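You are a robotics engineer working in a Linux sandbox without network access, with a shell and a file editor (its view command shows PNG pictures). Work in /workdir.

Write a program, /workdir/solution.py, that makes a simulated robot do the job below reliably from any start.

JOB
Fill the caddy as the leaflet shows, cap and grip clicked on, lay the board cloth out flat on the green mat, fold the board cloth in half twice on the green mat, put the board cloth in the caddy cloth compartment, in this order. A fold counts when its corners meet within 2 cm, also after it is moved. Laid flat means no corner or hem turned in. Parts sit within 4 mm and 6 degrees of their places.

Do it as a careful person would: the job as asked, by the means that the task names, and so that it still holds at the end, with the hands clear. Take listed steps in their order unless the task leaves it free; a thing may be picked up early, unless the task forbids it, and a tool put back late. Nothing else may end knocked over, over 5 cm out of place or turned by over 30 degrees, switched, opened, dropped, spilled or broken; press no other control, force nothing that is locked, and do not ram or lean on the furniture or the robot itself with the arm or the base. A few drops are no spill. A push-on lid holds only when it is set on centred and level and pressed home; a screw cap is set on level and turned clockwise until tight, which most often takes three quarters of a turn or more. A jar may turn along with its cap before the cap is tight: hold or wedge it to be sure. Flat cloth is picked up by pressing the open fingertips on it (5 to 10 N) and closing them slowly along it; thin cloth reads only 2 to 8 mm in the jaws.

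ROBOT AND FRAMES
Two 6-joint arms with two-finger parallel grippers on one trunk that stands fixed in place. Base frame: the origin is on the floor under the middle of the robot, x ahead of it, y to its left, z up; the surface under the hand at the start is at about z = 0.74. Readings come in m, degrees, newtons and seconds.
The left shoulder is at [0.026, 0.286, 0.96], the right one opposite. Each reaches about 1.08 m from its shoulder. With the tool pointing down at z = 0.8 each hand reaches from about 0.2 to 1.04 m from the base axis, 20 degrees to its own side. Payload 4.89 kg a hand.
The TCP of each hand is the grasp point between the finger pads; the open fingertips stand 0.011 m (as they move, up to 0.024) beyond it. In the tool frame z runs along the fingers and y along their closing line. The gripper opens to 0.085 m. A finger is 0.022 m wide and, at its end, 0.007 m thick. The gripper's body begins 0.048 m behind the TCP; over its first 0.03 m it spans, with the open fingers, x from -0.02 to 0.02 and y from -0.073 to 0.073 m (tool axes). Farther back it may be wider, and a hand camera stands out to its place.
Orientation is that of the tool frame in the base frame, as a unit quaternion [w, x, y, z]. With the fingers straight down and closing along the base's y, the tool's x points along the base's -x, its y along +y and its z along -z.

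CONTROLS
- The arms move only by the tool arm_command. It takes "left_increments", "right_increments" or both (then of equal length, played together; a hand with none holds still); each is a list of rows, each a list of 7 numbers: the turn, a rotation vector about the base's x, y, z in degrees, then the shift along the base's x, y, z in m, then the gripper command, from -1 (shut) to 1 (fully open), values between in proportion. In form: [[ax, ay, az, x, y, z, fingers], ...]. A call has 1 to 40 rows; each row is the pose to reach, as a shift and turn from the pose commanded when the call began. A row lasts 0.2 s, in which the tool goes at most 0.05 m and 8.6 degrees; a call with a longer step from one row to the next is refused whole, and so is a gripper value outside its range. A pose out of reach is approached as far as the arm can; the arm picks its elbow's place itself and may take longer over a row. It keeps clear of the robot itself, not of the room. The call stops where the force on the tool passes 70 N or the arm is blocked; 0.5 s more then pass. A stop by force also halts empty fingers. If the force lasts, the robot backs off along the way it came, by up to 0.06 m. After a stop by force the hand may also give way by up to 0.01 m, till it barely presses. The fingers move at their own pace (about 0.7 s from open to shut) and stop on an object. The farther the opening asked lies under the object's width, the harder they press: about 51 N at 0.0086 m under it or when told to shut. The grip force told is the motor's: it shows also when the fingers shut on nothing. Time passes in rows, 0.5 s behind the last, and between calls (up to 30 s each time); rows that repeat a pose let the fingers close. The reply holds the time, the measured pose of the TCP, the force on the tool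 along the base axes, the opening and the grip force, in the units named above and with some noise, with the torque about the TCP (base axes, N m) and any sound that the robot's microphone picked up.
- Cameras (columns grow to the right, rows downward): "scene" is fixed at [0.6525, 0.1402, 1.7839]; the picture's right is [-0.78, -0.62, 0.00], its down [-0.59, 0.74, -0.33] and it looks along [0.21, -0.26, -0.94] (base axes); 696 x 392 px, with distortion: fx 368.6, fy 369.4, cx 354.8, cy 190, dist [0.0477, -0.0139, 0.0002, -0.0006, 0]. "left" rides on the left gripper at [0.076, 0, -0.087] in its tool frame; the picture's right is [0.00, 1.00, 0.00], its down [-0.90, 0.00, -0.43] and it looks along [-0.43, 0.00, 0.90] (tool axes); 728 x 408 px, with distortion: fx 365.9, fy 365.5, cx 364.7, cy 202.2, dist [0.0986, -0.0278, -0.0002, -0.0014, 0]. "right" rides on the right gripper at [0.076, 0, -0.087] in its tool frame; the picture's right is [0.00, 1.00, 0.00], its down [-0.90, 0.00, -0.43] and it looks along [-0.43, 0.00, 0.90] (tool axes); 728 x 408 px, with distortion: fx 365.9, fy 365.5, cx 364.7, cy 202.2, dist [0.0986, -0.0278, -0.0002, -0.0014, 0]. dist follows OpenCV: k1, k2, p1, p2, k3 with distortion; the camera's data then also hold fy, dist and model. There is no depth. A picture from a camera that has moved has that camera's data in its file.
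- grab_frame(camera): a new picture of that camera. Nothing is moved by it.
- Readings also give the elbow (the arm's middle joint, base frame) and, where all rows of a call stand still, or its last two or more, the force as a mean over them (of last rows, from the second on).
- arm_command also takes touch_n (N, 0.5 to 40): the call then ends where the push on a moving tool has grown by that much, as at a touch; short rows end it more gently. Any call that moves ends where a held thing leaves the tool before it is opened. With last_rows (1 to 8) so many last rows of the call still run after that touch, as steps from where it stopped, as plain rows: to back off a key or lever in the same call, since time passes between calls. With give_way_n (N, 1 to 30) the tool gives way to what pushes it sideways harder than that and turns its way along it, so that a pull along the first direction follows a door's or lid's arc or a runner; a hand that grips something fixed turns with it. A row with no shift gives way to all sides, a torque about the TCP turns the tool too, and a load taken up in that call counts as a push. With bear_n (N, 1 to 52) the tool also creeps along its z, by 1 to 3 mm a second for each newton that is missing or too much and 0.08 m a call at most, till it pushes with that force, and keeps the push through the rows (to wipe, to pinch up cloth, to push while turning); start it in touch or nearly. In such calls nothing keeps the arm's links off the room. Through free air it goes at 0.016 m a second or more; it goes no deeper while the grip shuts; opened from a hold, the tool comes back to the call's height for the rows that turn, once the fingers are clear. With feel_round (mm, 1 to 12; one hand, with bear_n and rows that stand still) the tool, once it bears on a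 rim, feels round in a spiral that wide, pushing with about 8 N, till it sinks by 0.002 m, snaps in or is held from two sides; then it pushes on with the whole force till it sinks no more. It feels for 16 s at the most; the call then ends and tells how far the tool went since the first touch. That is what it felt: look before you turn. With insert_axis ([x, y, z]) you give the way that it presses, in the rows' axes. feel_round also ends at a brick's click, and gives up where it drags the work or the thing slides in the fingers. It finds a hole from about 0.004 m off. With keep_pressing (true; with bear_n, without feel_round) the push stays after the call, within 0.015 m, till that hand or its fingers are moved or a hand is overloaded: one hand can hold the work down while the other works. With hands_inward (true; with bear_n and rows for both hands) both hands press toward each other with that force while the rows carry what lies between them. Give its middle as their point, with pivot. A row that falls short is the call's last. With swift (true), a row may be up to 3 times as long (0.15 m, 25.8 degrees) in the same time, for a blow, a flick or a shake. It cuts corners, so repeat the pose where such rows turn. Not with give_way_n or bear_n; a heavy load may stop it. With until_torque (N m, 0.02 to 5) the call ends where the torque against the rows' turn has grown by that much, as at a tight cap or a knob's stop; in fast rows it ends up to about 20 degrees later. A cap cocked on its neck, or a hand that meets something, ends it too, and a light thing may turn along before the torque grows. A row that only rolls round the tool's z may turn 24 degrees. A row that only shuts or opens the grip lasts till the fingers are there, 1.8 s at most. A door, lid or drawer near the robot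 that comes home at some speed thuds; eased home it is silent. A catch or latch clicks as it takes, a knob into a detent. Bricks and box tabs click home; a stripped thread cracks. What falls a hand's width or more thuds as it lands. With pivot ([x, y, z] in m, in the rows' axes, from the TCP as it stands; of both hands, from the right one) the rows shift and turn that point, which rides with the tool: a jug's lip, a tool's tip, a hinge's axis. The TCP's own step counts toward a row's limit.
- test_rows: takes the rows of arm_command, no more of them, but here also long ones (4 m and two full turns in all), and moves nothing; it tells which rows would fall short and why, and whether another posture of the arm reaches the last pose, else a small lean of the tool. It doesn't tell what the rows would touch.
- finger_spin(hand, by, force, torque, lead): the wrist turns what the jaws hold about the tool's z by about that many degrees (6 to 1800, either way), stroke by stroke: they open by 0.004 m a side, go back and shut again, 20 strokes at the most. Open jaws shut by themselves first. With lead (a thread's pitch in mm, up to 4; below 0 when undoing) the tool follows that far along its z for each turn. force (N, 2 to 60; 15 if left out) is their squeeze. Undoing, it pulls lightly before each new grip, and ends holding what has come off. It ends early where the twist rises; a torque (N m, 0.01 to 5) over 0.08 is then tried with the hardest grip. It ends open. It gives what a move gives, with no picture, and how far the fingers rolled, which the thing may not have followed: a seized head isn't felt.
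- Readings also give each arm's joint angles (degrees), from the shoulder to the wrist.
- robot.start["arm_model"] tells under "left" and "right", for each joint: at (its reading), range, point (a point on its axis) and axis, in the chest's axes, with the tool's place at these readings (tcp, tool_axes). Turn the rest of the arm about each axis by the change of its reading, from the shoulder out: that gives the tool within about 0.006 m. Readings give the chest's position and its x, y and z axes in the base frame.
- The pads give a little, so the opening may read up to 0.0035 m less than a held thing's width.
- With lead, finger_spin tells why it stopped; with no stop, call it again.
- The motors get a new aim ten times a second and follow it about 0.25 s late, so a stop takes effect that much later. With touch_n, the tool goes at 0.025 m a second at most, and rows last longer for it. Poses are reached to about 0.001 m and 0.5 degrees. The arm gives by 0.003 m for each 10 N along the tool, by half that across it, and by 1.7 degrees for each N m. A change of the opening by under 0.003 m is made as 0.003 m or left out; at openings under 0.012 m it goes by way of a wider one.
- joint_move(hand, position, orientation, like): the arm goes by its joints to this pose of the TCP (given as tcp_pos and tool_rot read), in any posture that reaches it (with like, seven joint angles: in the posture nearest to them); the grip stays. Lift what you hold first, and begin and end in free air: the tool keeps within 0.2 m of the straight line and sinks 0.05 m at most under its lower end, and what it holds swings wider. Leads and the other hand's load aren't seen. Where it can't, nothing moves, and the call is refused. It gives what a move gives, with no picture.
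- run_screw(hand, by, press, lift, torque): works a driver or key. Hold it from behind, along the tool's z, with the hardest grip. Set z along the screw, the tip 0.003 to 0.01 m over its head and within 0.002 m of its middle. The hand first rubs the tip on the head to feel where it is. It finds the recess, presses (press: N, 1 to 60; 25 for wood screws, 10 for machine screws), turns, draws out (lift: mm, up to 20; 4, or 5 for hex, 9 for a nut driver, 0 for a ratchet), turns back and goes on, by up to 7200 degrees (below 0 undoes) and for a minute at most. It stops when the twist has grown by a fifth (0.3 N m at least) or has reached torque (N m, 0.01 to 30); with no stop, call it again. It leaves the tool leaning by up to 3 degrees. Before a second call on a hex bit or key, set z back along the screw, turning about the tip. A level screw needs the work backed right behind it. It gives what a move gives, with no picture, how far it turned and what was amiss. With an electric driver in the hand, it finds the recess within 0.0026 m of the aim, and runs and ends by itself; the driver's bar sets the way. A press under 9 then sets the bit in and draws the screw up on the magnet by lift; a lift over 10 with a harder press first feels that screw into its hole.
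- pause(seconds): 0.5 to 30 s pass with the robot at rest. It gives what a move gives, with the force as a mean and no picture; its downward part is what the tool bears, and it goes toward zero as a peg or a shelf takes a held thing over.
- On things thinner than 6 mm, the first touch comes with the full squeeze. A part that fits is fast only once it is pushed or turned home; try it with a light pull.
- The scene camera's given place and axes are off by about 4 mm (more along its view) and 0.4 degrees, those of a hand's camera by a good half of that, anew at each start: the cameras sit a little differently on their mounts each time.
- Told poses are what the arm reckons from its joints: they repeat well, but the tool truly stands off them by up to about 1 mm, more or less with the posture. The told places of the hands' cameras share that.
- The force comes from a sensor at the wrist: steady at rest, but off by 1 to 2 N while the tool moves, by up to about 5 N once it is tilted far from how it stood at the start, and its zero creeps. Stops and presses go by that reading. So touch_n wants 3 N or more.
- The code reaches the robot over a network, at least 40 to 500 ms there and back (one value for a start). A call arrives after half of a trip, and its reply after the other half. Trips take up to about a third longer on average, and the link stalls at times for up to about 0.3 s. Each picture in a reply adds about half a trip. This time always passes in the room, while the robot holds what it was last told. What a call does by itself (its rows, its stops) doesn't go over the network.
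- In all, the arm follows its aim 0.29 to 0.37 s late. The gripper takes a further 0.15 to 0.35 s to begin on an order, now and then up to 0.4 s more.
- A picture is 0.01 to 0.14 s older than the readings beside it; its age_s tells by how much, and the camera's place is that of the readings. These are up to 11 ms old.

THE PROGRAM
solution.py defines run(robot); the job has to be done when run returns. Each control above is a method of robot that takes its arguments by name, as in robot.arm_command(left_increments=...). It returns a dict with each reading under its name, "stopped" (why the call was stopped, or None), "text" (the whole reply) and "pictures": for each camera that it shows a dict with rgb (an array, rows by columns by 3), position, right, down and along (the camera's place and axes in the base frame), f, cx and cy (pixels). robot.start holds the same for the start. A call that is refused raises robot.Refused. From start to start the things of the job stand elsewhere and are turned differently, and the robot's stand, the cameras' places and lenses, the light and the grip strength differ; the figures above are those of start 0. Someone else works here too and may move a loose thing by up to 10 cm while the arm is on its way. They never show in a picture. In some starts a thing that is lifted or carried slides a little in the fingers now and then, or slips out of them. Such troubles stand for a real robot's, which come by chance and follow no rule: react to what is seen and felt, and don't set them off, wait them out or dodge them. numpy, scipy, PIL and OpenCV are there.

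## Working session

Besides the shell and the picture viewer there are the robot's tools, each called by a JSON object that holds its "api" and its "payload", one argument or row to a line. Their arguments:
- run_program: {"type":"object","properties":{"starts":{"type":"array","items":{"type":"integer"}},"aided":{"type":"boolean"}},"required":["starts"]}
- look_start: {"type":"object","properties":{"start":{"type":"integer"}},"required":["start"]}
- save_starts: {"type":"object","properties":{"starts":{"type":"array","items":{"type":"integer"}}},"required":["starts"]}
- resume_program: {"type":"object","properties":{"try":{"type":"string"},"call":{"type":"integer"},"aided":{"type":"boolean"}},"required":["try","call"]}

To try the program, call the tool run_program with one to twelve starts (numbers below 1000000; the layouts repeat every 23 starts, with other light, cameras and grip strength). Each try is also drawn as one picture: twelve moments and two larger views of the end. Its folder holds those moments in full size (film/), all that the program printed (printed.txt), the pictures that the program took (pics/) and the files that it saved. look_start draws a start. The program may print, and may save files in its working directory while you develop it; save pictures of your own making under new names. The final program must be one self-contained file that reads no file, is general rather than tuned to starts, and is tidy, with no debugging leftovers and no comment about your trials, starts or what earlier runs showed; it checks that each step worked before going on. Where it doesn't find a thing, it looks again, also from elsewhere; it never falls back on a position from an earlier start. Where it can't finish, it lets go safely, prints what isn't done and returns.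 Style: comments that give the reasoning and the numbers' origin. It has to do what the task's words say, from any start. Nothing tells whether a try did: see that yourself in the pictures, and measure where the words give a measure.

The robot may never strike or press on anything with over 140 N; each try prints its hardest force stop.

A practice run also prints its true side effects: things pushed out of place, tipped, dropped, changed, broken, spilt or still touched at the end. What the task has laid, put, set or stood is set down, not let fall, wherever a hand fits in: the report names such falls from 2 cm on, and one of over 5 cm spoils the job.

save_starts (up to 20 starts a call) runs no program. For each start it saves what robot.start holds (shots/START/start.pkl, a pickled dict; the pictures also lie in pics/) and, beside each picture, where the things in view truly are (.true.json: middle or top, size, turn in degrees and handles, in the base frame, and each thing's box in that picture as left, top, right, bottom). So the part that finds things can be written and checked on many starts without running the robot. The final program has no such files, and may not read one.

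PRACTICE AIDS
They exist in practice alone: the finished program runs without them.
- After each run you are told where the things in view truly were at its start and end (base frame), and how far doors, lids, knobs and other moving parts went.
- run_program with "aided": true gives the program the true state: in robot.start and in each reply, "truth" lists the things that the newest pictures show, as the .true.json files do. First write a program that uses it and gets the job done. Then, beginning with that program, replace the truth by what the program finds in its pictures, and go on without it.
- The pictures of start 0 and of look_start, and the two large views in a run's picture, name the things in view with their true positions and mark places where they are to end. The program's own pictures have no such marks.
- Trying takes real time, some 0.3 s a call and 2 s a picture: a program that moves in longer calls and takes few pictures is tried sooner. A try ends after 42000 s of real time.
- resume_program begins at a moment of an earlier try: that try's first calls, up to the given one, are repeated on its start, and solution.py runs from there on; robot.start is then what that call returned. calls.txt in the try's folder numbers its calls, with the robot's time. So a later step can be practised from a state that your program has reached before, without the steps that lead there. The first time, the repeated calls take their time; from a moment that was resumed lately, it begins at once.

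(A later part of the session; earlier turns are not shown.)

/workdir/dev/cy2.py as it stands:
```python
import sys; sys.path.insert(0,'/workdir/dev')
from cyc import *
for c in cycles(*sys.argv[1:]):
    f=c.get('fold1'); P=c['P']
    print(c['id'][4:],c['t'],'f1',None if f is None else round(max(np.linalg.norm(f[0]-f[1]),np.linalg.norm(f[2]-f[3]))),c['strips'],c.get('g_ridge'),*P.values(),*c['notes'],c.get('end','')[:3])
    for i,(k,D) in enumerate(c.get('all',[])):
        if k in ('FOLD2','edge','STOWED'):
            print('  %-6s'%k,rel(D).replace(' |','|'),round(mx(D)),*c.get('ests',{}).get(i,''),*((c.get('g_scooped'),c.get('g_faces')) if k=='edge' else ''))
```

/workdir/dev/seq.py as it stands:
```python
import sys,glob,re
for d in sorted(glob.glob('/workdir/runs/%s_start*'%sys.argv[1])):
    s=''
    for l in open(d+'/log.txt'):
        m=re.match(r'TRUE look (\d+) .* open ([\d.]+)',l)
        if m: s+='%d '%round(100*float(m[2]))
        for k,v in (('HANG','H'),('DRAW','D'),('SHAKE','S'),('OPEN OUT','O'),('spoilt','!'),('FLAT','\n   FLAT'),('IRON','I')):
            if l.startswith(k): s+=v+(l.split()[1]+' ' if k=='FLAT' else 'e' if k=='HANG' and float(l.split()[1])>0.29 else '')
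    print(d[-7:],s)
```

{"api": "run_program", "payload": {
  "starts": [131,136,147,148,149,150,151,155,157,158,163,164],
  "aided": true
}}

```text
start 131: the program ran to its end; ended at 1910 s after 763 calls; force stops 0; side effects: none; picture: runs/101_start131/film.png
truly, at the start (base frame, m): kit caddy middle [0.861, -0.049, 0.76], turned -146.0 degrees; kit pen middle [0.945, -0.428, 0.812], turned -90.0 degrees; kit pen middle [0.945, -0.336, 0.812], turned -90.0 degrees; kit pen middle [0.945, -0.474, 0.812], turned -90.0 degrees; kit pen middle [0.945, -0.382, 0.812], turned -90.0 degrees; cleaner bottle middle [1.096, -0.428, 0.798], turned 85.0 degrees; eraser pad middle [0.708, -0.369, 0.751], turned -89.0 degrees; spray cap middle [1.03, -0.331, 0.755], turned 135.0 degrees; eraser grip middle [0.734, -0.497, 0.751], turned -98.0 degrees; board cloth middle [0.871, 0.356, 0.758], its own corners [[0.759, 0.333, 0.741], [0.866, 0.318, 0.742], [0.961, 0.454, 0.743], [0.857, 0.277, 0.741]], 26% lying open; green mat top [0.835, 0.108, 0.742], turned -90.0 degrees; caddy cloth compartment top [0.832, -0.006, 0.747], turned -146.0 degrees
truly, at the end (base frame, m): kit caddy middle [0.754, -0.29, 0.758], turned -89.0 degrees; kit pen middle [0.888, -0.207, 0.812], turned 10.0 degrees; kit pen middle [0.888, -0.243, 0.812], turned 44.0 degrees; kit pen middle [0.888, -0.28, 0.812], turned 0.0 degrees; kit pen middle [0.889, -0.315, 0.812], turned -3.0 degrees; cleaner bottle middle [0.859, -0.363, 0.803], turned 154.0 degrees; eraser pad middle [0.836, -0.255, 0.782], turned -90.0 degrees; spray cap middle [0.859, -0.363, 0.851], turned -156.0 degrees; eraser grip middle [0.836, -0.255, 0.797], turned -90.0 degrees; board cloth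 middle [0.708, -0.296, 0.748], its own corners [[0.638, -0.229, 0.746], [0.637, -0.236, 0.753], [0.623, -0.24, 0.752], [0.624, -0.239, 0.75]], 27% lying open; green mat top [0.835, 0.108, 0.742], turned -90.0 degrees; caddy cloth compartment top [0.702, -0.291, 0.744], turned -89.0 degrees
NOT IN PLACE bottle
   found bottle [ 0.7973 -0.1961  0.7464] 1.0000
DONE filling the caddy 350
Not done: spreading, folding and stowing the cloth, because time cap.

start 136: the program ran to its end; ended at 1647 s after 668 calls; force stops 0; side effects: none; picture: runs/101_start136/film.png
truly, at the start (base frame, m): kit caddy middle [0.804, -0.158, 0.759], turned -97.0 degrees; kit pen middle [0.945, -0.478, 0.812], turned -90.0 degrees; kit pen middle [0.945, -0.386, 0.812], turned -90.0 degrees; kit pen middle [0.945, -0.524, 0.812], turned -90.0 degrees; kit pen middle [0.945, -0.432, 0.812], turned -90.0 degrees; cleaner bottle middle [1.039, -0.176, 0.798], turned 113.0 degrees; eraser pad middle [0.782, -0.405, 0.751], turned 174.0 degrees; spray cap middle [0.745, -0.338, 0.755], turned -43.0 degrees; eraser grip middle [0.836, -0.644, 0.751], turned -23.0 degrees; board cloth middle [0.867, 0.278, 0.762], its own corners [[0.743, 0.261, 0.743], [0.884, 0.273, 0.741], [0.904, 0.383, 0.741], [0.884, 0.178, 0.749]], 21% lying open; green mat top [0.835, 0.058, 0.742], turned -90.0 degrees; caddy cloth compartment top [0.753, -0.151, 0.746], turned -97.0 degrees
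truly, at the end (base frame, m): kit caddy middle [0.754, -0.302, 0.758], turned -91.0 degrees; kit pen middle [0.889, -0.221, 0.812], turned -31.0 degrees; kit pen middle [0.889, -0.258, 0.812], turned 39.0 degrees; kit pen middle [0.888, -0.294, 0.812], turned 1.0 degrees; kit pen middle [0.888, -0.33, 0.812], turned -2.0 degrees; cleaner bottle middle [0.858, -0.378, 0.803], turned 112.0 degrees; eraser pad middle [0.838, -0.27, 0.782], turned -91.0 degrees; spray cap middle [0.858, -0.378, 0.851], turned -29.0 degrees; eraser grip middle [0.838, -0.27, 0.797], turned 89.0 degrees; board cloth middle [0.723, 0.034, 0.75], its own corners [[0.891, -0.08, 0.743], [0.65, -0.037, 0.774], [0.716, 0.209, 0.752], [0.651, -0.031, 0.768]], 42% lying open; green mat top [0.835, 0.058, 0.742], turned -90.0 degrees; caddy cloth compartment top [0.702, -0.301, 0.744], turned -91.0 degrees
MOVED pad False
  felt bottle 7 [-0.0055 -0.0019  0.0246] [ 1.61 -2.09  6.82] 0.0385
MOVED bottle False
MOVED caddy
DONE filling the caddy 418
Not done: spreading, folding and stowing the cloth, because time cap.

start 147: the program ran to its end; ended at 1623 s after 617 calls; force stops 0; side effects: none; picture: runs/101_start147/film.png
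truly, at the start (base frame, m): kit caddy middle [0.881, -0.304, 0.758], turned -89.0 degrees; kit pen middle [0.945, -0.528, 0.812], turned -90.0 degrees; kit pen middle [0.945, -0.436, 0.812], turned -90.0 degrees; kit pen middle [0.945, -0.574, 0.812], turned -90.0 degrees; kit pen middle [0.945, -0.482, 0.812], turned -90.0 degrees; cleaner bottle middle [0.956, -0.623, 0.798], turned 35.0 degrees; eraser pad middle [0.653, -0.49, 0.751], turned -156.0 degrees; spray cap middle [1.027, -0.49, 0.755], turned 69.0 degrees; eraser grip middle [0.789, -0.506, 0.751], turned -138.0 degrees; board cloth middle [0.882, 0.263, 0.758], its own corners [[0.772, 0.229, 0.742], [0.879, 0.228, 0.741], [0.927, 0.386, 0.745], [0.921, 0.161, 0.743]], 30% lying open; green mat top [0.835, 0.008, 0.742], turned -90.0 degrees; caddy cloth compartment top [0.829, -0.305, 0.744], turned -89.0 degrees
truly, at the end (base frame, m): kit caddy middle [0.755, -0.3, 0.758], turned -90.0 degrees; kit pen middle [0.889, -0.218, 0.812], turned -54.0 degrees; kit pen middle [0.889, -0.254, 0.812], turned 42.0 degrees; kit pen middle [0.889, -0.29, 0.812], turned 2.0 degrees; kit pen middle [0.889, -0.326, 0.812], turned 0.0 degrees; cleaner bottle middle [0.86, -0.374, 0.803], turned -116.0 degrees; eraser pad middle [0.838, -0.266, 0.782], turned -90.0 degrees; spray cap middle [0.86, -0.374, 0.851], turned 72.0 degrees; eraser grip middle [0.838, -0.266, 0.797], turned -90.0 degrees; board cloth middle [0.791, 0.165, 0.755], its own corners [[0.871, 0.322, 0.745], [0.787, 0.208, 0.741], [0.664, 0.008, 0.75], [0.73, 0.235, 0.741]], 46% lying open; green mat top [0.835, 0.008, 0.742], turned -90.0 degrees; caddy cloth compartment top [0.703, -0.3, 0.744], turned -90.0 degrees
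MOVED green pen True
  felt green pen 7 [ 0.0037 -0.0033  0.0019] [-0.46 -0.96  5.73] 0.0156
DONE filling the caddy 393
Not done: spreading, folding and stowing the cloth, because time cap.

start 148: the program ran to its end; ended at 1615 s after 675 calls; force stops 0; side effects: none; picture: runs/101_start148/film.png
truly, at the start (base frame, m): kit caddy middle [0.822, -0.1, 0.76], turned -106.0 degrees; kit pen middle [0.945, -0.428, 0.812], turned -90.0 degrees; kit pen middle [0.945, -0.336, 0.812], turned -90.0 degrees; kit pen middle [0.945, -0.474, 0.812], turned -90.0 degrees; kit pen middle [0.945, -0.382, 0.812], turned -90.0 degrees; cleaner bottle middle [1.066, -0.397, 0.798], turned -2.0 degrees; eraser pad middle [0.779, -0.343, 0.751], turned 131.0 degrees; spray cap middle [0.922, -0.547, 0.755], turned 94.0 degrees; eraser grip middle [0.724, -0.5, 0.751], turned -1.0 degrees; board cloth middle [0.864, 0.332, 0.757], its own corners [[0.749, 0.325, 0.741], [0.843, 0.33, 0.741], [0.994, 0.404, 0.741], [0.862, 0.266, 0.743]], 27% lying open; green mat top [0.835, 0.108, 0.742], turned -90.0 degrees; caddy cloth compartment top [0.772, -0.085, 0.746], turned -106.0 degrees
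truly, at the end (base frame, m): kit caddy middle [0.756, -0.293, 0.758], turned -90.0 degrees; kit pen middle [0.89, -0.212, 0.812], turned -26.0 degrees; kit pen middle [0.89, -0.248, 0.812], turned 56.0 degrees; kit pen middle [0.89, -0.283, 0.812], turned -2.0 degrees; kit pen middle [0.89, -0.32, 0.812], turned -4.0 degrees; cleaner bottle middle [0.86, -0.368, 0.803], turned 25.0 degrees; eraser pad middle [0.838, -0.259, 0.782], turned 90.0 degrees; spray cap middle [0.86, -0.368, 0.851], turned 130.0 degrees; eraser grip middle [0.838, -0.259, 0.797], turned 90.0 degrees; board cloth middle [0.655, 0.093, 0.73], its own corners [[0.78, -0.064, 0.743], [0.801, 0.229, 0.743], [0.571, 0.247, 0.668], [0.578, -0.037, 0.652]], 77% lying open; green mat top [0.835, 0.108, 0.742], turned -90.0 degrees; caddy cloth compartment top [0.704, -0.293, 0.744], turned -90.0 degrees
  tap [ 0.     -0.0015] [-0.0017  0.0008  0.0055]
  tap [0.     0.0015] [ 0.0014 -0.0006  0.0038]
  tap [-0.0015  0.    ] [0.0005 0.0016 0.0051]
  tap [0.0015 0.    ] [-0.0006 -0.0014  0.0002]
SLIPPED grip 122.8000 [ 0.7757 -0.3151  0.9177]
   found grip [ 0.7579 -0.3763  0.74  ] 1.0000
NOT IN PLACE bottle
   found bottle [ 0.8623 -0.2409  0.7457] 1.0000
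DONE filling the caddy 404
Not done: spreading, folding and stowing the cloth, because time cap.

start 149: the program ran to its end; ended at 424 s after 254 calls; force stops 0; side effects: none; picture: runs/101_start149/film.png
truly, at the start (base frame, m): kit caddy middle [0.781, -0.127, 0.76], turned 167.0 degrees; kit pen middle [0.945, -0.428, 0.812], turned -90.0 degrees; kit pen middle [0.945, -0.336, 0.812], turned -90.0 degrees; kit pen middle [0.945, -0.474, 0.812], turned -90.0 degrees; kit pen middle [0.945, -0.382, 0.812], turned -90.0 degrees; cleaner bottle middle [0.87, -0.523, 0.798], turned -34.0 degrees; eraser pad middle [0.756, -0.466, 0.751], turned 89.0 degrees; spray cap middle [0.966, -0.162, 0.755], turned -58.0 degrees; eraser grip middle [1.066, -0.376, 0.751], turned -135.0 degrees; board cloth middle [0.834, 0.303, 0.76], its own corners [[0.743, 0.262, 0.743], [0.836, 0.3, 0.741], [0.885, 0.395, 0.749], [0.846, 0.228, 0.743]], 23% lying open; green mat top [0.835, 0.108, 0.742], turned -90.0 degrees; caddy cloth compartment top [0.793, -0.076, 0.746], turned 167.0 degrees
truly, at the end (base frame, m): kit caddy middle [0.781, -0.126, 0.76], turned 167.0 degrees; kit pen middle [0.945, -0.428, 0.812], turned -90.0 degrees; kit pen middle [0.945, -0.336, 0.812], turned -90.0 degrees; kit pen middle [0.945, -0.474, 0.812], turned -90.0 degrees; kit pen middle [0.945, -0.382, 0.812], turned -90.0 degrees; cleaner bottle middle [0.686, -0.212, 0.804], turned -9.0 degrees; eraser pad middle [0.797, -0.213, 0.783], turned 167.0 degrees; spray cap middle [0.874, -0.272, 0.752], turned -177.0 degrees; eraser grip middle [0.797, -0.213, 0.798], turned 168.0 degrees; board cloth middle [0.834, 0.303, 0.76], its own corners [[0.743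, 0.262, 0.743], [0.836, 0.3, 0.741], [0.885, 0.395, 0.749], [0.846, 0.228, 0.743]], 23% lying open; green mat top [0.835, 0.108, 0.742], turned -90.0 degrees; caddy cloth compartment top [0.793, -0.076, 0.746], turned 167.0 degrees
SLIPPED pad 64.1000 [ 0.769  -0.3926  0.9174]
   found pad [ 0.7611 -0.4403  0.74  ] 1.0000
  tap [ 0.     -0.0015] [0.0001 0.0008 0.007 ]
  tap [0.     0.0015] [-0.0009 -0.0012  0.0028]
SLIPPED cap 195.2000 [ 0.9508 -0.1616  0.9274]
   found cap [ 0.8734 -0.2565  0.7516] 0.0010
Looking again, because there is no room to take the cap.
   found cap [ 0.8733 -0.2565  0.7519] 0.0022
Looking again, because there is no room to take the cap.
   found cap [ 0.8732 -0.2563  0.7524] -0.0013
Looking again, because there is no room to take the cap.
   found cap [ 0.8733 -0.2563  0.752 ] -0.0001
Looking again, because there is no room to take the cap.
   found cap [ 0.8734 -0.2564  0.7517] 0.0013
Looking again, because there is no room to take the cap.
   found cap [ 0.8733 -0.2564  0.7519] -0.0001
Looking again, because there is no room to take the cap.
   found cap [ 0.8733 -0.2564  0.7522] -0.0000
Not done: filling the caddy, because the cap is not in its place.

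start 150: the program ran to its end; ended at 61 s after 32 calls; force stops 0; side effects: none; picture: runs/101_start150/film.png
truly, at the start (base frame, m): kit caddy middle [0.853, -0.157, 0.76], turned 156.0 degrees; kit pen middle [0.945, -0.478, 0.812], turned -90.0 degrees; kit pen middle [0.945, -0.386, 0.812], turned -90.0 degrees; kit pen middle [0.945, -0.524, 0.812], turned -90.0 degrees; kit pen middle [0.945, -0.432, 0.812], turned -90.0 degrees; cleaner bottle middle [1.102, -0.404, 0.798], turned 13.0 degrees; eraser pad middle [0.718, -0.5, 0.751], turned -18.0 degrees; spray cap middle [0.838, -0.606, 0.755], turned 59.0 degrees; eraser grip middle [0.686, -0.398, 0.751], turned -14.0 degrees; board cloth middle [0.832, 0.259, 0.759], its own corners [[0.74, 0.218, 0.743], [0.835, 0.244, 0.741], [0.939, 0.362, 0.741], [0.846, 0.171, 0.755]], 21% lying open; green mat top [0.835, 0.058, 0.742], turned -90.0 degrees; caddy cloth compartment top [0.874, -0.11, 0.746], turned 156.0 degrees
truly, at the end (base frame, m): kit caddy middle [0.853, -0.157, 0.76], turned 156.0 degrees; kit pen middle [0.945, -0.478, 0.812], turned -90.0 degrees; kit pen middle [0.945, -0.386, 0.812], turned -90.0 degrees; kit pen middle [0.945, -0.524, 0.812], turned -90.0 degrees; kit pen middle [0.945, -0.432, 0.812], turned -90.0 degrees; cleaner bottle middle [1.102, -0.404, 0.798], turned 13.0 degrees; eraser pad middle [0.718, -0.5, 0.751], turned -18.0 degrees; spray cap middle [0.838, -0.606, 0.755], turned 59.0 degrees; eraser grip middle [0.686, -0.398, 0.751], turned -14.0 degrees; board cloth middle [0.832, 0.259, 0.759], its own corners [[0.74, 0.218, 0.743], [0.835, 0.244, 0.741], [0.939, 0.362, 0.741], [0.846, 0.171, 0.755]], 21% lying open;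 green mat top [0.835, 0.058, 0.742], turned -90.0 degrees; caddy cloth compartment top [0.874, -0.11, 0.746], turned 156.0 degrees
Not done: filling the caddy, because the caddy is nowhere to be seen.

start 151: the program ran to its end; ended at 1624 s after 659 calls; force stops 0; side effects: none; picture: runs/101_start151/film.png
truly, at the start (base frame, m): kit caddy middle [0.765, -0.077, 0.76], turned -157.0 degrees; kit pen middle [0.945, -0.428, 0.812], turned -90.0 degrees; kit pen middle [0.945, -0.336, 0.812], turned -90.0 degrees; kit pen middle [0.945, -0.474, 0.812], turned -90.0 degrees; kit pen middle [0.945, -0.382, 0.812], turned -90.0 degrees; cleaner bottle middle [0.974, -0.558, 0.798], turned 176.0 degrees; eraser pad middle [0.7, -0.323, 0.751], turned -18.0 degrees; spray cap middle [0.797, -0.525, 0.755], turned -133.0 degrees; eraser grip middle [0.837, -0.413, 0.751], turned 146.0 degrees; board cloth middle [0.836, 0.305, 0.762], its own corners [[0.749, 0.251, 0.743], [0.848, 0.287, 0.741], [0.877, 0.395, 0.743], [0.868, 0.23, 0.743]], 19% lying open; green mat top [0.835, 0.108, 0.742], turned -90.0 degrees; caddy cloth compartment top [0.744, -0.029, 0.746], turned -157.0 degrees
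truly, at the end (base frame, m): kit caddy middle [0.754, -0.295, 0.758], turned -89.0 degrees; kit pen middle [0.887, -0.212, 0.812], turned -5.0 degrees; kit pen middle [0.888, -0.247, 0.812], turned 40.0 degrees; kit pen middle [0.888, -0.284, 0.812], turned 1.0 degrees; kit pen middle [0.888, -0.32, 0.812], turned -7.0 degrees; cleaner bottle middle [0.859, -0.368, 0.803], turned -92.0 degrees; eraser pad middle [0.836, -0.259, 0.782], turned 90.0 degrees; spray cap middle [0.859, -0.368, 0.851], turned -38.0 degrees; eraser grip middle [0.836, -0.259, 0.797], turned -90.0 degrees; board cloth middle [0.809, 0.114, 0.744], its own corners [[0.664, 0.264, 0.749], [0.942, 0.244, 0.743], [0.958, -0.034, 0.743], [0.666, -0.029, 0.743]], 98% lying open; green mat top [0.835, 0.108, 0.742], turned -90.0 degrees; caddy cloth compartment top [0.702, -0.295, 0.744], turned -89.0 degrees
DONE filling the caddy 275
Not done: spreading, folding and stowing the cloth, because time cap.

start 155: the program ran to its end; ended at 1743 s after 680 calls; force stops 0; side effects: none; picture: runs/101_start155/film.png
truly, at the start (base frame, m): kit caddy middle [0.802, -0.192, 0.759], turned -113.0 degrees; kit pen middle [0.945, -0.478, 0.812], turned -90.0 degrees; kit pen middle [0.945, -0.386, 0.812], turned -90.0 degrees; kit pen middle [0.945, -0.524, 0.812], turned -90.0 degrees; kit pen middle [0.945, -0.432, 0.812], turned -90.0 degrees; cleaner bottle middle [0.94, -0.602, 0.798], turned -160.0 degrees; eraser pad middle [0.636, -0.46, 0.751], turned 87.0 degrees; spray cap middle [0.831, -0.431, 0.755], turned -4.0 degrees; eraser grip middle [0.78, -0.587, 0.751], turned 138.0 degrees; board cloth middle [0.86, 0.245, 0.763], its own corners [[0.778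, 0.173, 0.745], [0.845, 0.239, 0.741], [0.872, 0.368, 0.742], [0.866, 0.179, 0.743]], 19% lying open; green mat top [0.835, 0.058, 0.742], turned -90.0 degrees; caddy cloth compartment top [0.755, -0.171, 0.745], turned -113.0 degrees
truly, at the end (base frame, m): kit caddy middle [0.751, -0.301, 0.758], turned -91.0 degrees; kit pen middle [0.886, -0.22, 0.812], turned -24.0 degrees; kit pen middle [0.886, -0.256, 0.812], turned 39.0 degrees; kit pen middle [0.885, -0.292, 0.812], turned -2.0 degrees; kit pen middle [0.885, -0.329, 0.812], turned -2.0 degrees; cleaner bottle middle [0.854, -0.375, 0.803], turned -118.0 degrees; eraser pad middle [0.834, -0.267, 0.782], turned 89.0 degrees; spray cap middle [0.854, -0.375, 0.851], turned 30.0 degrees; eraser grip middle [0.834, -0.267, 0.797], turned -91.0 degrees; board cloth middle [0.633, 0.03, 0.746], its own corners [[0.659, 0.126, 0.747], [0.695, 0.097, 0.743], [0.711, 0.096, 0.743], [0.708, 0.097, 0.75]], 28% lying open; green mat top [0.835, 0.058, 0.742], turned -90.0 degrees; caddy cloth compartment top [0.699, -0.3, 0.744], turned -91.0 degrees
SLIPPED pad 72.7000 [ 0.637  -0.46    0.8755]
   found pad [ 0.6426 -0.4598  0.74  ] 1.0000
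DONE filling the caddy 355
Not done: spreading, folding and stowing the cloth, because time cap.

start 157: the program ran to its end; ended at 1634 s after 718 calls; force stops 0; side effects: none; picture: runs/101_start157/film.png
truly, at the start (base frame, m): kit caddy middle [0.745, -0.111, 0.76], turned -170.0 degrees; kit pen middle [0.945, -0.428, 0.812], turned -90.0 degrees; kit pen middle [0.945, -0.336, 0.812], turned -90.0 degrees; kit pen middle [0.945, -0.474, 0.812], turned -90.0 degrees; kit pen middle [0.945, -0.382, 0.812], turned -90.0 degrees; cleaner bottle middle [0.865, -0.376, 0.798], turned -69.0 degrees; eraser pad middle [1.04, -0.467, 0.751], turned -120.0 degrees; spray cap middle [0.687, -0.394, 0.755], turned 105.0 degrees; eraser grip middle [0.77, -0.488, 0.751], turned 153.0 degrees; board cloth middle [0.833, 0.367, 0.76], its own corners [[0.729, 0.318, 0.741], [0.835, 0.364, 0.741], [0.917, 0.474, 0.741], [0.836, 0.306, 0.741]], 22% lying open; green mat top [0.835, 0.108, 0.742], turned -90.0 degrees; caddy cloth compartment top [0.735, -0.06, 0.746], turned -170.0 degrees
truly, at the end (base frame, m): kit caddy middle [0.754, -0.293, 0.758], turned -90.0 degrees; kit pen middle [0.888, -0.212, 0.812], turned 42.0 degrees; kit pen middle [0.888, -0.248, 0.812], turned 35.0 degrees; kit pen middle [0.888, -0.284, 0.812], turned 6.0 degrees; kit pen middle [0.888, -0.32, 0.812], turned 0.0 degrees; cleaner bottle middle [0.858, -0.367, 0.803], turned 24.0 degrees; eraser pad middle [0.835, -0.259, 0.782], turned -90.0 degrees; spray cap middle [0.858, -0.367, 0.851], turned -159.0 degrees; eraser grip middle [0.835, -0.259, 0.797], turned -91.0 degrees; board cloth middle [0.752, 0.102, 0.761], its own corners [[0.698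, 0.081, 0.75], [0.702, 0.117, 0.747], [0.805, 0.201, 0.743], [0.787, 0.178, 0.759]], 24% lying open; green mat top [0.835, 0.108, 0.742], turned -90.0 degrees; caddy cloth compartment top [0.702, -0.293, 0.744], turned -90.0 degrees
MOVED pad False
SLIPPED black pen 193.7000 [ 0.8488 -0.2282  1.016 ]
   found black pen [ 0.7019 -0.5319  0.7473] 0.0020
DONE filling the caddy 375
Not done: spreading, folding and stowing the cloth, because time cap.

start 158: the program ran to its end; ended at 1823 s after 770 calls; force stops 0; side effects: none; picture: runs/101_start158/film.png
truly, at the start (base frame, m): kit caddy middle [0.876, -0.032, 0.76], turned -152.0 degrees; kit pen middle [0.945, -0.428, 0.812], turned -90.0 degrees; kit pen middle [0.945, -0.336, 0.812], turned -90.0 degrees; kit pen middle [0.945, -0.474, 0.812], turned -90.0 degrees; kit pen middle [0.945, -0.382, 0.812], turned -90.0 degrees; cleaner bottle middle [1.022, -0.536, 0.798], turned -98.0 degrees; eraser pad middle [0.681, -0.345, 0.751], turned 91.0 degrees; spray cap middle [0.875, -0.475, 0.755], turned 24.0 degrees; eraser grip middle [0.797, -0.384, 0.751], turned 154.0 degrees; board cloth middle [0.835, 0.378, 0.76], its own corners [[0.767, 0.287, 0.741], [0.861, 0.357, 0.741], [0.846, 0.514, 0.741], [0.879, 0.317, 0.75]], 21% lying open; green mat top [0.835, 0.108, 0.742], turned -90.0 degrees; caddy cloth compartment top [0.852, 0.015, 0.747], turned -152.0 degrees
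truly, at the end (base frame, m): kit caddy middle [0.754, -0.293, 0.758], turned -90.0 degrees; kit pen middle [0.888, -0.21, 0.812], turned 23.0 degrees; kit pen middle [0.888, -0.246, 0.812], turned 42.0 degrees; kit pen middle [0.888, -0.282, 0.812], turned -1.0 degrees; kit pen middle [0.889, -0.318, 0.812], turned -7.0 degrees; cleaner bottle middle [0.859, -0.366, 0.803], turned -7.0 degrees; eraser pad middle [0.836, -0.258, 0.782], turned 90.0 degrees; spray cap middle [0.859, -0.366, 0.851], turned 108.0 degrees; eraser grip middle [0.836, -0.258, 0.797], turned -90.0 degrees; board cloth middle [0.718, -0.289, 0.748], its own corners [[0.647, -0.22, 0.754], [0.659, -0.216, 0.757], [0.656, -0.212, 0.745], [0.65, -0.223, 0.757]], 27% lying open; green mat top [0.835, 0.108, 0.742], turned -90.0 degrees; caddy cloth compartment top [0.702, -0.294, 0.744], turned -90.0 degrees
DONE filling the caddy 307
Not done: spreading, folding and stowing the cloth, because time cap.

start 163: the program ran to its end; ended at 1715 s after 716 calls; force stops 0; side effects: none; picture: runs/101_start163/film.png
truly, at the start (base frame, m): kit caddy middle [0.76, -0.118, 0.759], turned -177.0 degrees; kit pen middle [0.945, -0.428, 0.812], turned -90.0 degrees; kit pen middle [0.945, -0.336, 0.812], turned -90.0 degrees; kit pen middle [0.945, -0.474, 0.812], turned -90.0 degrees; kit pen middle [0.945, -0.382, 0.812], turned -90.0 degrees; cleaner bottle middle [0.968, -0.253, 0.798], turned -42.0 degrees; eraser pad middle [0.825, -0.399, 0.751], turned -119.0 degrees; spray cap middle [1.024, -0.455, 0.755], turned 141.0 degrees; eraser grip middle [0.737, -0.581, 0.751], turned 166.0 degrees; board cloth middle [0.87, 0.356, 0.76], its own corners [[0.759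, 0.319, 0.741], [0.872, 0.333, 0.741], [0.947, 0.454, 0.741], [0.874, 0.292, 0.742]], 23% lying open; green mat top [0.835, 0.108, 0.742], turned -90.0 degrees; caddy cloth compartment top [0.758, -0.066, 0.746], turned -177.0 degrees
truly, at the end (base frame, m): kit caddy middle [0.754, -0.295, 0.758], turned -90.0 degrees; kit pen middle [0.888, -0.213, 0.812], turned 7.0 degrees; kit pen middle [0.888, -0.249, 0.812], turned 39.0 degrees; kit pen middle [0.888, -0.285, 0.812], turned 17.0 degrees; kit pen middle [0.888, -0.321, 0.812], turned 5.0 degrees; cleaner bottle middle [0.858, -0.37, 0.803], turned 48.0 degrees; eraser pad middle [0.835, -0.261, 0.782], turned -90.0 degrees; spray cap middle [0.858, -0.37, 0.851], turned -116.0 degrees; eraser grip middle [0.835, -0.261, 0.797], turned -90.0 degrees; board cloth middle [0.774, 0.034, 0.748], its own corners [[0.847, 0.087, 0.744], [0.85, 0.106, 0.743], [0.846, 0.112, 0.746], [0.844, 0.089, 0.743]], 27% lying open; green mat top [0.835, 0.108, 0.742], turned -90.0 degrees; caddy cloth compartment top [0.702, -0.295, 0.744], turned -90.0 degrees
SLIPPED grip 90.3000 [ 0.7358 -0.5814  0.918 ]
   found grip [ 0.7427 -0.5929  0.74  ] 1.0000
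DONE filling the caddy 299
Not done: spreading, folding and stowing the cloth, because time cap.

start 164: the program ran to its end; ended at 1628 s after 701 calls; force stops 0; side effects: none; picture: runs/101_start164/film.png
truly, at the start (base frame, m): kit caddy middle [0.765, -0.004, 0.76], turned -161.0 degrees; kit pen middle [0.945, -0.328, 0.812], turned -90.0 degrees; kit pen middle [0.945, -0.236, 0.812], turned -90.0 degrees; kit pen middle [0.945, -0.374, 0.812], turned -90.0 degrees; kit pen middle [0.945, -0.282, 0.812], turned -90.0 degrees; cleaner bottle middle [0.837, -0.258, 0.798], turned -160.0 degrees; eraser pad middle [0.697, -0.271, 0.751], turned -45.0 degrees; spray cap middle [1.033, -0.386, 0.755], turned -31.0 degrees; eraser grip middle [0.875, -0.49, 0.751], turned -152.0 degrees; board cloth middle [0.877, 0.426, 0.759], its own corners [[0.771, 0.399, 0.741], [0.873, 0.407, 0.741], [0.978, 0.521, 0.741], [0.863, 0.364, 0.743]], 26% lying open; green mat top [0.835, 0.208, 0.742], turned -90.0 degrees; caddy cloth compartment top [0.748, 0.046, 0.746], turned -161.0 degrees
truly, at the end (base frame, m): kit caddy middle [0.755, -0.191, 0.758], turned -90.0 degrees; kit pen middle [0.888, -0.108, 0.812], turned -4.0 degrees; kit pen middle [0.888, -0.144, 0.812], turned 41.0 degrees; kit pen middle [0.888, -0.18, 0.812], turned 0.0 degrees; kit pen middle [0.889, -0.216, 0.812], turned -7.0 degrees; cleaner bottle middle [0.859, -0.264, 0.803], turned -78.0 degrees; eraser pad middle [0.836, -0.156, 0.782], turned 90.0 degrees; spray cap middle [0.859, -0.264, 0.851], turned 58.0 degrees; eraser grip middle [0.836, -0.156, 0.797], turned -90.0 degrees; board cloth middle [0.787, 0.142, 0.753], its own corners [[0.644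, 0.011, 0.742], [0.786, 0.193, 0.743], [0.904, 0.289, 0.745], [0.779, 0.201, 0.768]], 41% lying open; green mat top [0.835, 0.208, 0.742], turned -90.0 degrees; caddy cloth compartment top [0.703, -0.191, 0.744], turned -90.0 degrees
DONE filling the caddy 257
Not done: spreading, folding and stowing the cloth, because time cap.
```

```bash
cd /workdir/dev; python3 cy2.py 101; python3 seq.py 101
```

```text
131 935 f1 7 [0, 6] [6.8, 4.1] SPO
  FOLD2    -3  -1  -4|    3  -1  -3|    2  -3  -1|   -3   6   8| 14 15 [-7, 6, 5] [153, 154]
131 1585 f1 8 [0, 5] [2.4, 3.6] SPO
  FOLD2    -9   0  -2|    3   3  -2|    5  -1   0|    0  -1   4| 14 13 [-6, 1, 1] [154, 151]
  edge     -8   4  -2|    6   4  -2|    6  -6   0|   -4  -4   5| 17 22 [-13, -9, 2] [158, 158] [2.4, 4.1] [3.2, 3.6]
  edge    -11   0  -2|    4   2  -2|    8  -4  -2|   -2   0   5| 19 19 [-12, 1, 1] [159, 154] [2.4, 4.1] [3.2, 3.6]
  STOWED    6   0   3|   -8  -4   2|   -6  -3   0|    8   7  -4| 20 26 [-12, -8, 4] [162, 156]
136 775 f1 11 [4, 6] [2.3, 3.6] ACC
  FOLD2    -4  -5  -2|    2   2  -1|    4   5   0|   -2  -1   3| 13 10 [-9, -7, 2] [154, 150]
  edge      2  -4  -3|    8   1  -2|   10   2   0|  -20   2   4| 29 31 [-31, 1, 1] [150, 146] [2.1, 3.1] [3.6, 3.1]
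  edge     -3  -3  -4|    2   2  -2|   11   1   0|  -11   0   6| 23 23 [-23, -2, 4] [154, 149] [2.1, 3.1] [3.6, 3.1]
  edge     -9  -3  -1|    0   2  -1|   14   1  -1|   -4  -1   4| 23 20 [-20, 2, 1] [156, 153] [2.1, 3.1] [3.6, 3.1]
  STOWED   10   4   2|   -7  -1   2|   -9  -2  -2|    5   0  -2| 20 21 [-19, 6, 3] [160, 155]
147 724 f1 11 [4, 6] [2.4, 3.6] ACC
  FOLD2    -4  -6  -4|    0   3  -2|    4  -1   1|   -1   3   5| 13 11 [-6, 1, 4] [153, 150]
  edge      0  -6  -4|    4   1  -2|    6  -2   1|  -10   7   6| 19 18 [-16, 5, 4] [149, 153] [3.6, 4.4] [3.6, 3.2]
  edge     -7  -5  -4|    1   1  -2|   10  -3   0|   -3   6   4| 18 18 [-12, 5, 6] [156, 151] [3.6, 4.4] [3.6, 3.2]
  STOWED    2  -2  12|   -4  -1  -2|   -6  -2  -6|    8   6  -6| 20 17 [-9, -8, 14] [155, 153]
147 1296 f1 7 [0, 6] [1.2, 3.2] SPO
  FOLD2    -5   0  -2|    3   2  -1|    2   0   1|   -1   0   3| 8 8 [-7, 1, 1] [152, 148]
148 708 f1 12 [0, 6] [4.4, 3.5] SPO
  FOLD2    -2  -7  -3|    3 -10  -3|   -3   5  -3|    1  11   8| 24 52 [1, 3, 5] [160, 170]
151 524 f1 13 [0, 6] [2.4, 4.0] ACC
  FOLD2    -5  -4  -3|    1   2  -1|    5  -1  -1|   -1   2   6| 12 10 [-8, 1, 3] [152, 150]
  edge      3  -4  -3|    8   1  -1|   11  -3  -1|  -23   7   6| 36 37 [-36, 5, 3] [150, 152] [3.6, 4.3] [3.2, 3.6]
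  edge     -4  -2  -4|    6   0  -3|   12  -4   0|  -15   6   7| 30 31 [-28, 5, 3] [155, 152] [3.6, 4.3] [3.2, 3.6]
  edge     -7  -2  -4|    3   1  -4|   10  -4   2|   -5   5   6| 18 20 [-16, 2, 3] [155, 152] [3.6, 4.3] [3.2, 3.6]
  STOWED    6   1  12|   -6  -3  -3|   -8  -4  -5|    7   6  -5| 23 19 [-18, -8, 6] [158, 153]
155 687 f1 5 [0, 4] [4.7, 3.9] ACC
  FOLD2    -5  -1  -4|    3  -2  -2|    5   2   4|   -4   2   4| 13 13 [-10, 2, 1] [156, 151]
  edge     -4   0  -5|    8  -1  -3|    6   0   5|   -9   2   4| 19 20 [-19, 3, 3] [148, 149] [3.1, 2.3] [4.4, 2.9]
  edge     -8   0  -6|    6   0  -4|    4   0   4|    0   0   6| 16 5 [1, 1, 1] [147, 147] [3.1, 2.3] [4.4, 2.9]
  STOWED    1   4   4|   -3   2   2|   -2  -2  -2|    5  -2  -3| 10 11 [2, 2, 3] [149, 152]
155 1518 f1 12 [4] [2.3, 5.7] SPO
  FOLD2    -6  -2  -5|    4   2  -4|    4   0   3|   -2   0   6| 13 9 [-8, 1, 2] [154, 150]
  edge      2  -7  -3|   18  -8  -3|   15  -7   4|  -34  22   1| 60 [2.9, 1.3] None
157 703 f1 7 [0, 8] [2.4, 3.7] SPO
  FOLD2    -4  -2  -3|    4  -1  -2|    2   0   0|   -3   4   4| 10 14 [-7, 6, 5] [154, 152]
  edge      8  -2  -2|    8  -6  -1|    6  -8   1|  -24  17   1| 39 37 [-31, 1, 1] [158, 163] [1.7, 3.7] None
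  edge      0  -1  -2|   10  -8  -2|    9  -9   0|  -20  19   3| 41 41 [-30, 2, 2] [160, 164] [1.7, 3.7] None
  edge     -3   0  -2|    7  -7  -2|    7  -9   0|  -11  17   3| 32 34 [1, -19, 2] [155, 162] [1.7, 3.7] None
157 1207 f1 10 [0, 0, 5] [2.4, 6.5] SPO
  FOLD2   -11   6  -3|    3   1  -2|    5  -4  -1|    3  -3   6| 19 20 [0, -4, 5] [154, 154]
  edge     -5   5  -4|    5  -2  -3|    6  -7  -2|   -7   5   8| 20 18 [-15, 2, 3] [158, 150] [2.0, 4.1] [2.7, 3.7]
  edge    -10   6  -4|    3  -1  -2|    7  -8  -2|   -1   3   8| 22 16 [-9, -3, 8] [156, 151] [2.0, 4.1] [2.7, 3.7]
  STOWED    5   3   4|   -6  -3   1|   -5  -6   0|    7   6  -5| 18 28 [-8, 1, 7] [162, 154]
158 471 f1 4 [0, 6] [2.3, 3.5] SPO
  FOLD2    -5  -3  -3|    3   1  -1|    4  -1   1|   -3   2   2| 10 15 [-8, 2, 1] [156, 151]
158 989 f1 5 [0, 8] [2.3, 6.4] ACC
  FOLD2   -11   4  -2|    8  -4  -1|    8  -3   1|   -5   4   2| 21 16 [-12, 1, 2] [158, 149]
  edge     -7   6  -2|    7  -6   0|    7  -6   2|   -8   7   2| 20 20 [-12, 2, 6] [160, 150] [2.9, 3.2] [3.2, 3.2]
  STOWED    6   4   5|   -6  -4  -1|   -7  -6  -2|    8   4  -2| 18 20 [-12, 1, 3] [161, 152]
158 1552 f1 18 [4, 7] [2.3, 3.5] ACC
  FOLD2    -4   0  -8|    6   0  -6|    0   3  -6|   -2  -2  18| 26 16 [1, 2, 1] [153, 151]
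  edge      0   0  -8|    3   0  -6|   -2   4  -5|   -2  -4  18| 27 8 [1, 1, 2] [148, 150] [3.2, 4.9] [4.3, 3.2]
  STOWED   -3  -5   4|   -6  -2   1|    6   2   4|    3   6  -8| 17 21 [2, -12, 5] [153, 155]
163 538 f1 5 [0, 3, 4, 0, 8] [2.9, 3.5] SPO
  FOLD2    -6   5  -2|    3   0  -2|    5  -5  -2|   -1  -1   4| 15 12 [-8, -6, 4] [154, 152]
  edge     -4   4   0|    6  -1  -2|    7  -4  -2|   -8   1   4| 17 18 [-16, 0, 3] [153, 153] [2.9, 2.0] [3.5, 3.5]
  edge     -8   5   0|    2   0  -2|    4  -4  -2|    2  -2   4| 16 18 [1, -5, 10] [150, 151] [2.9, 2.0] [3.5, 3.5]
  STOWED    7   9   1|   -6   0   3|   -5  -7   0|    4  -3  -3| 20 26 [-10, 2, 3] [158, 159]
163 1555 f1 13 [0, 4, 5] [2.0, 4.1] SPO
  FOLD2    -3 -10  -1|    0 -12   0|    3   8  -1|   -1  14   2| 25 47 [-5, 1, 1] [157, 170]
164 456 f1 7 [4] None SPO
164 612 f1 6 [0, 5] [2.3, 6.1] SPO
  FOLD2    -4  -2  -2|    3  -5  -1|    4   0   0|   -2   6   3| 13 21 [-7, 2, 1] [156, 156]
  edge     -1  -5  -1|   10 -11   0|   10  -5   2|  -19  21  -1| 43 41 [-28, 1, 0] [154, 168] [1.9, 3.4] None
  edge     -7  -3   0|    9 -12   0|   11  -6   1|  -14  22   0| 41 49 [1, -28, 1] [156, 171] [1.9, 3.4] None
  edge     -6 -10   0|   12 -14   0|   10  -1   0|  -16  25   0| 48 [1.9, 3.4] None
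164 1105 f1 8 [0, 4] [2.3, 4.2] ACC
  FOLD2    -5   0  -5|    2  -1  -2|    4  -1   1|   -1   3   6| 12 12 [-6, 5, 5] [154, 150]
  edge      4  -2  -6|    4  -2  -2|    5  -4   0|  -12  10   6| 23 25 [-17, 10, 6] [146, 158] [2.7, 5.3] [3.4, 3.0]
  edge     -4  -2  -5|    3  -2  -2|    9  -6   0|   -8  10   6| 23 25 [-16, 4, 7] [152, 158] [2.7, 5.3] [3.4, 3.0]
  edge     -8   0  -5|   -1  -1  -2|   11  -7   0|   -3   8   7| 22 22 [-13, 4, 6] [155, 155] [2.7, 5.3] [3.4, 3.0]
  STOWED    0  -1   6|   -4  -2   0|   -6  -3  -2|   10   6  -2| 17 16 [-7, -5, 4] [154, 154]
tart131 26 O61 H78 H77 77 D100 I100 H79 79 D100 I100 H78 78 D100 I100 H79 79 D100 I100 
   FLAT935 52 27 27 28 30 29 29 29 S34 He52 52 H!52 H75 H72 72 H76 76 D100 I100 
   FLAT1585 52 26 27 27 27 27 27 
tart136 21 O44 H56 H72 H78 78 H78 78 D99 I99 
   FLAT775 51 27 26 26 27 27 28 28 S21 S37 S33 S32 S34 S43 H46 He45 45 H50 He42 42 H42 
tart147 30 O76 H!76 76 H!77 77 H70 70 H75 75 D100 
   FLAT724 51 28 27 27 27 27 27 27 S24 S30 S39 H65 H77 77 D99 
   FLAT1296 50 26 26 24 27 27 27 S46 
tart148 27 O62 H71 71 H77 77 H79 79 D100 I100 
   FLAT708 51 27 27 S32 He48 48 H41 H44 H48 48 H!48 48 H78 78 H77 77 D100 H77 77 S41 H58 H80 H77 77 H77 77 
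tart149 
tart150 
tart151 19 O55 H83 H!83 H72 72 D100 
   FLAT524 51 26 26 26 26 27 26 26 S24 S39 H48 S37 S38 H!40 H!32 S28 S36 S35 S33 S!27 27 S49 H58 H61 H79 H75 75 D98 
tart155 19 O38 S43 H56 H78 78 D100 I100 
   FLAT687 51 27 27 27 26 25 25 25 S24 S27 S29 S39 H36 He41 41 H61 H80 H76 76 D99 I99 
   FLAT1518 52 26 28 28 28 28 28 
tart157 22 O61 H!64 64 H79 H77 77 H77 77 D100 
   FLAT703 51 27 28 28 28 28 28 28 S36 He47 H66 H78 78 D100 
   FLAT1207 52 26 26 26 26 27 27 S25 S25 S24 
tart158 21 O61 H76 76 D100 
   FLAT471 52 27 28 28 30 30 32 32 32 S43 H78 H74 74 H78 78 D99 I100 
   FLAT989 51 27 27 27 26 26 S23 S30 S38 H60 H76 76 D99 I99 
   FLAT1552 51 26 26 26 27 27 
tart163 23 O57 H70 H!70 H76 76 D100 
   FLAT538 51 27 27 27 27 29 29 S32 S30 S21 S27 S36 S42 H!42 H!43 H57 H76 76 H77 77 H77 77 D100 I100 H79 79 D98 I98 
   FLAT1555 50 27 27 
tart164 26 O63 H78 H76 76 D100 
   FLAT456 52 50 H77 77 D100 
   FLAT612 52 27 27 28 28 28 29 29 29 S41 H77 H66 66 H78 78 D100 I100 
   FLAT1105 52 27 26 27 27 27 27 27 27 S!28 S22 S35 S41 
```

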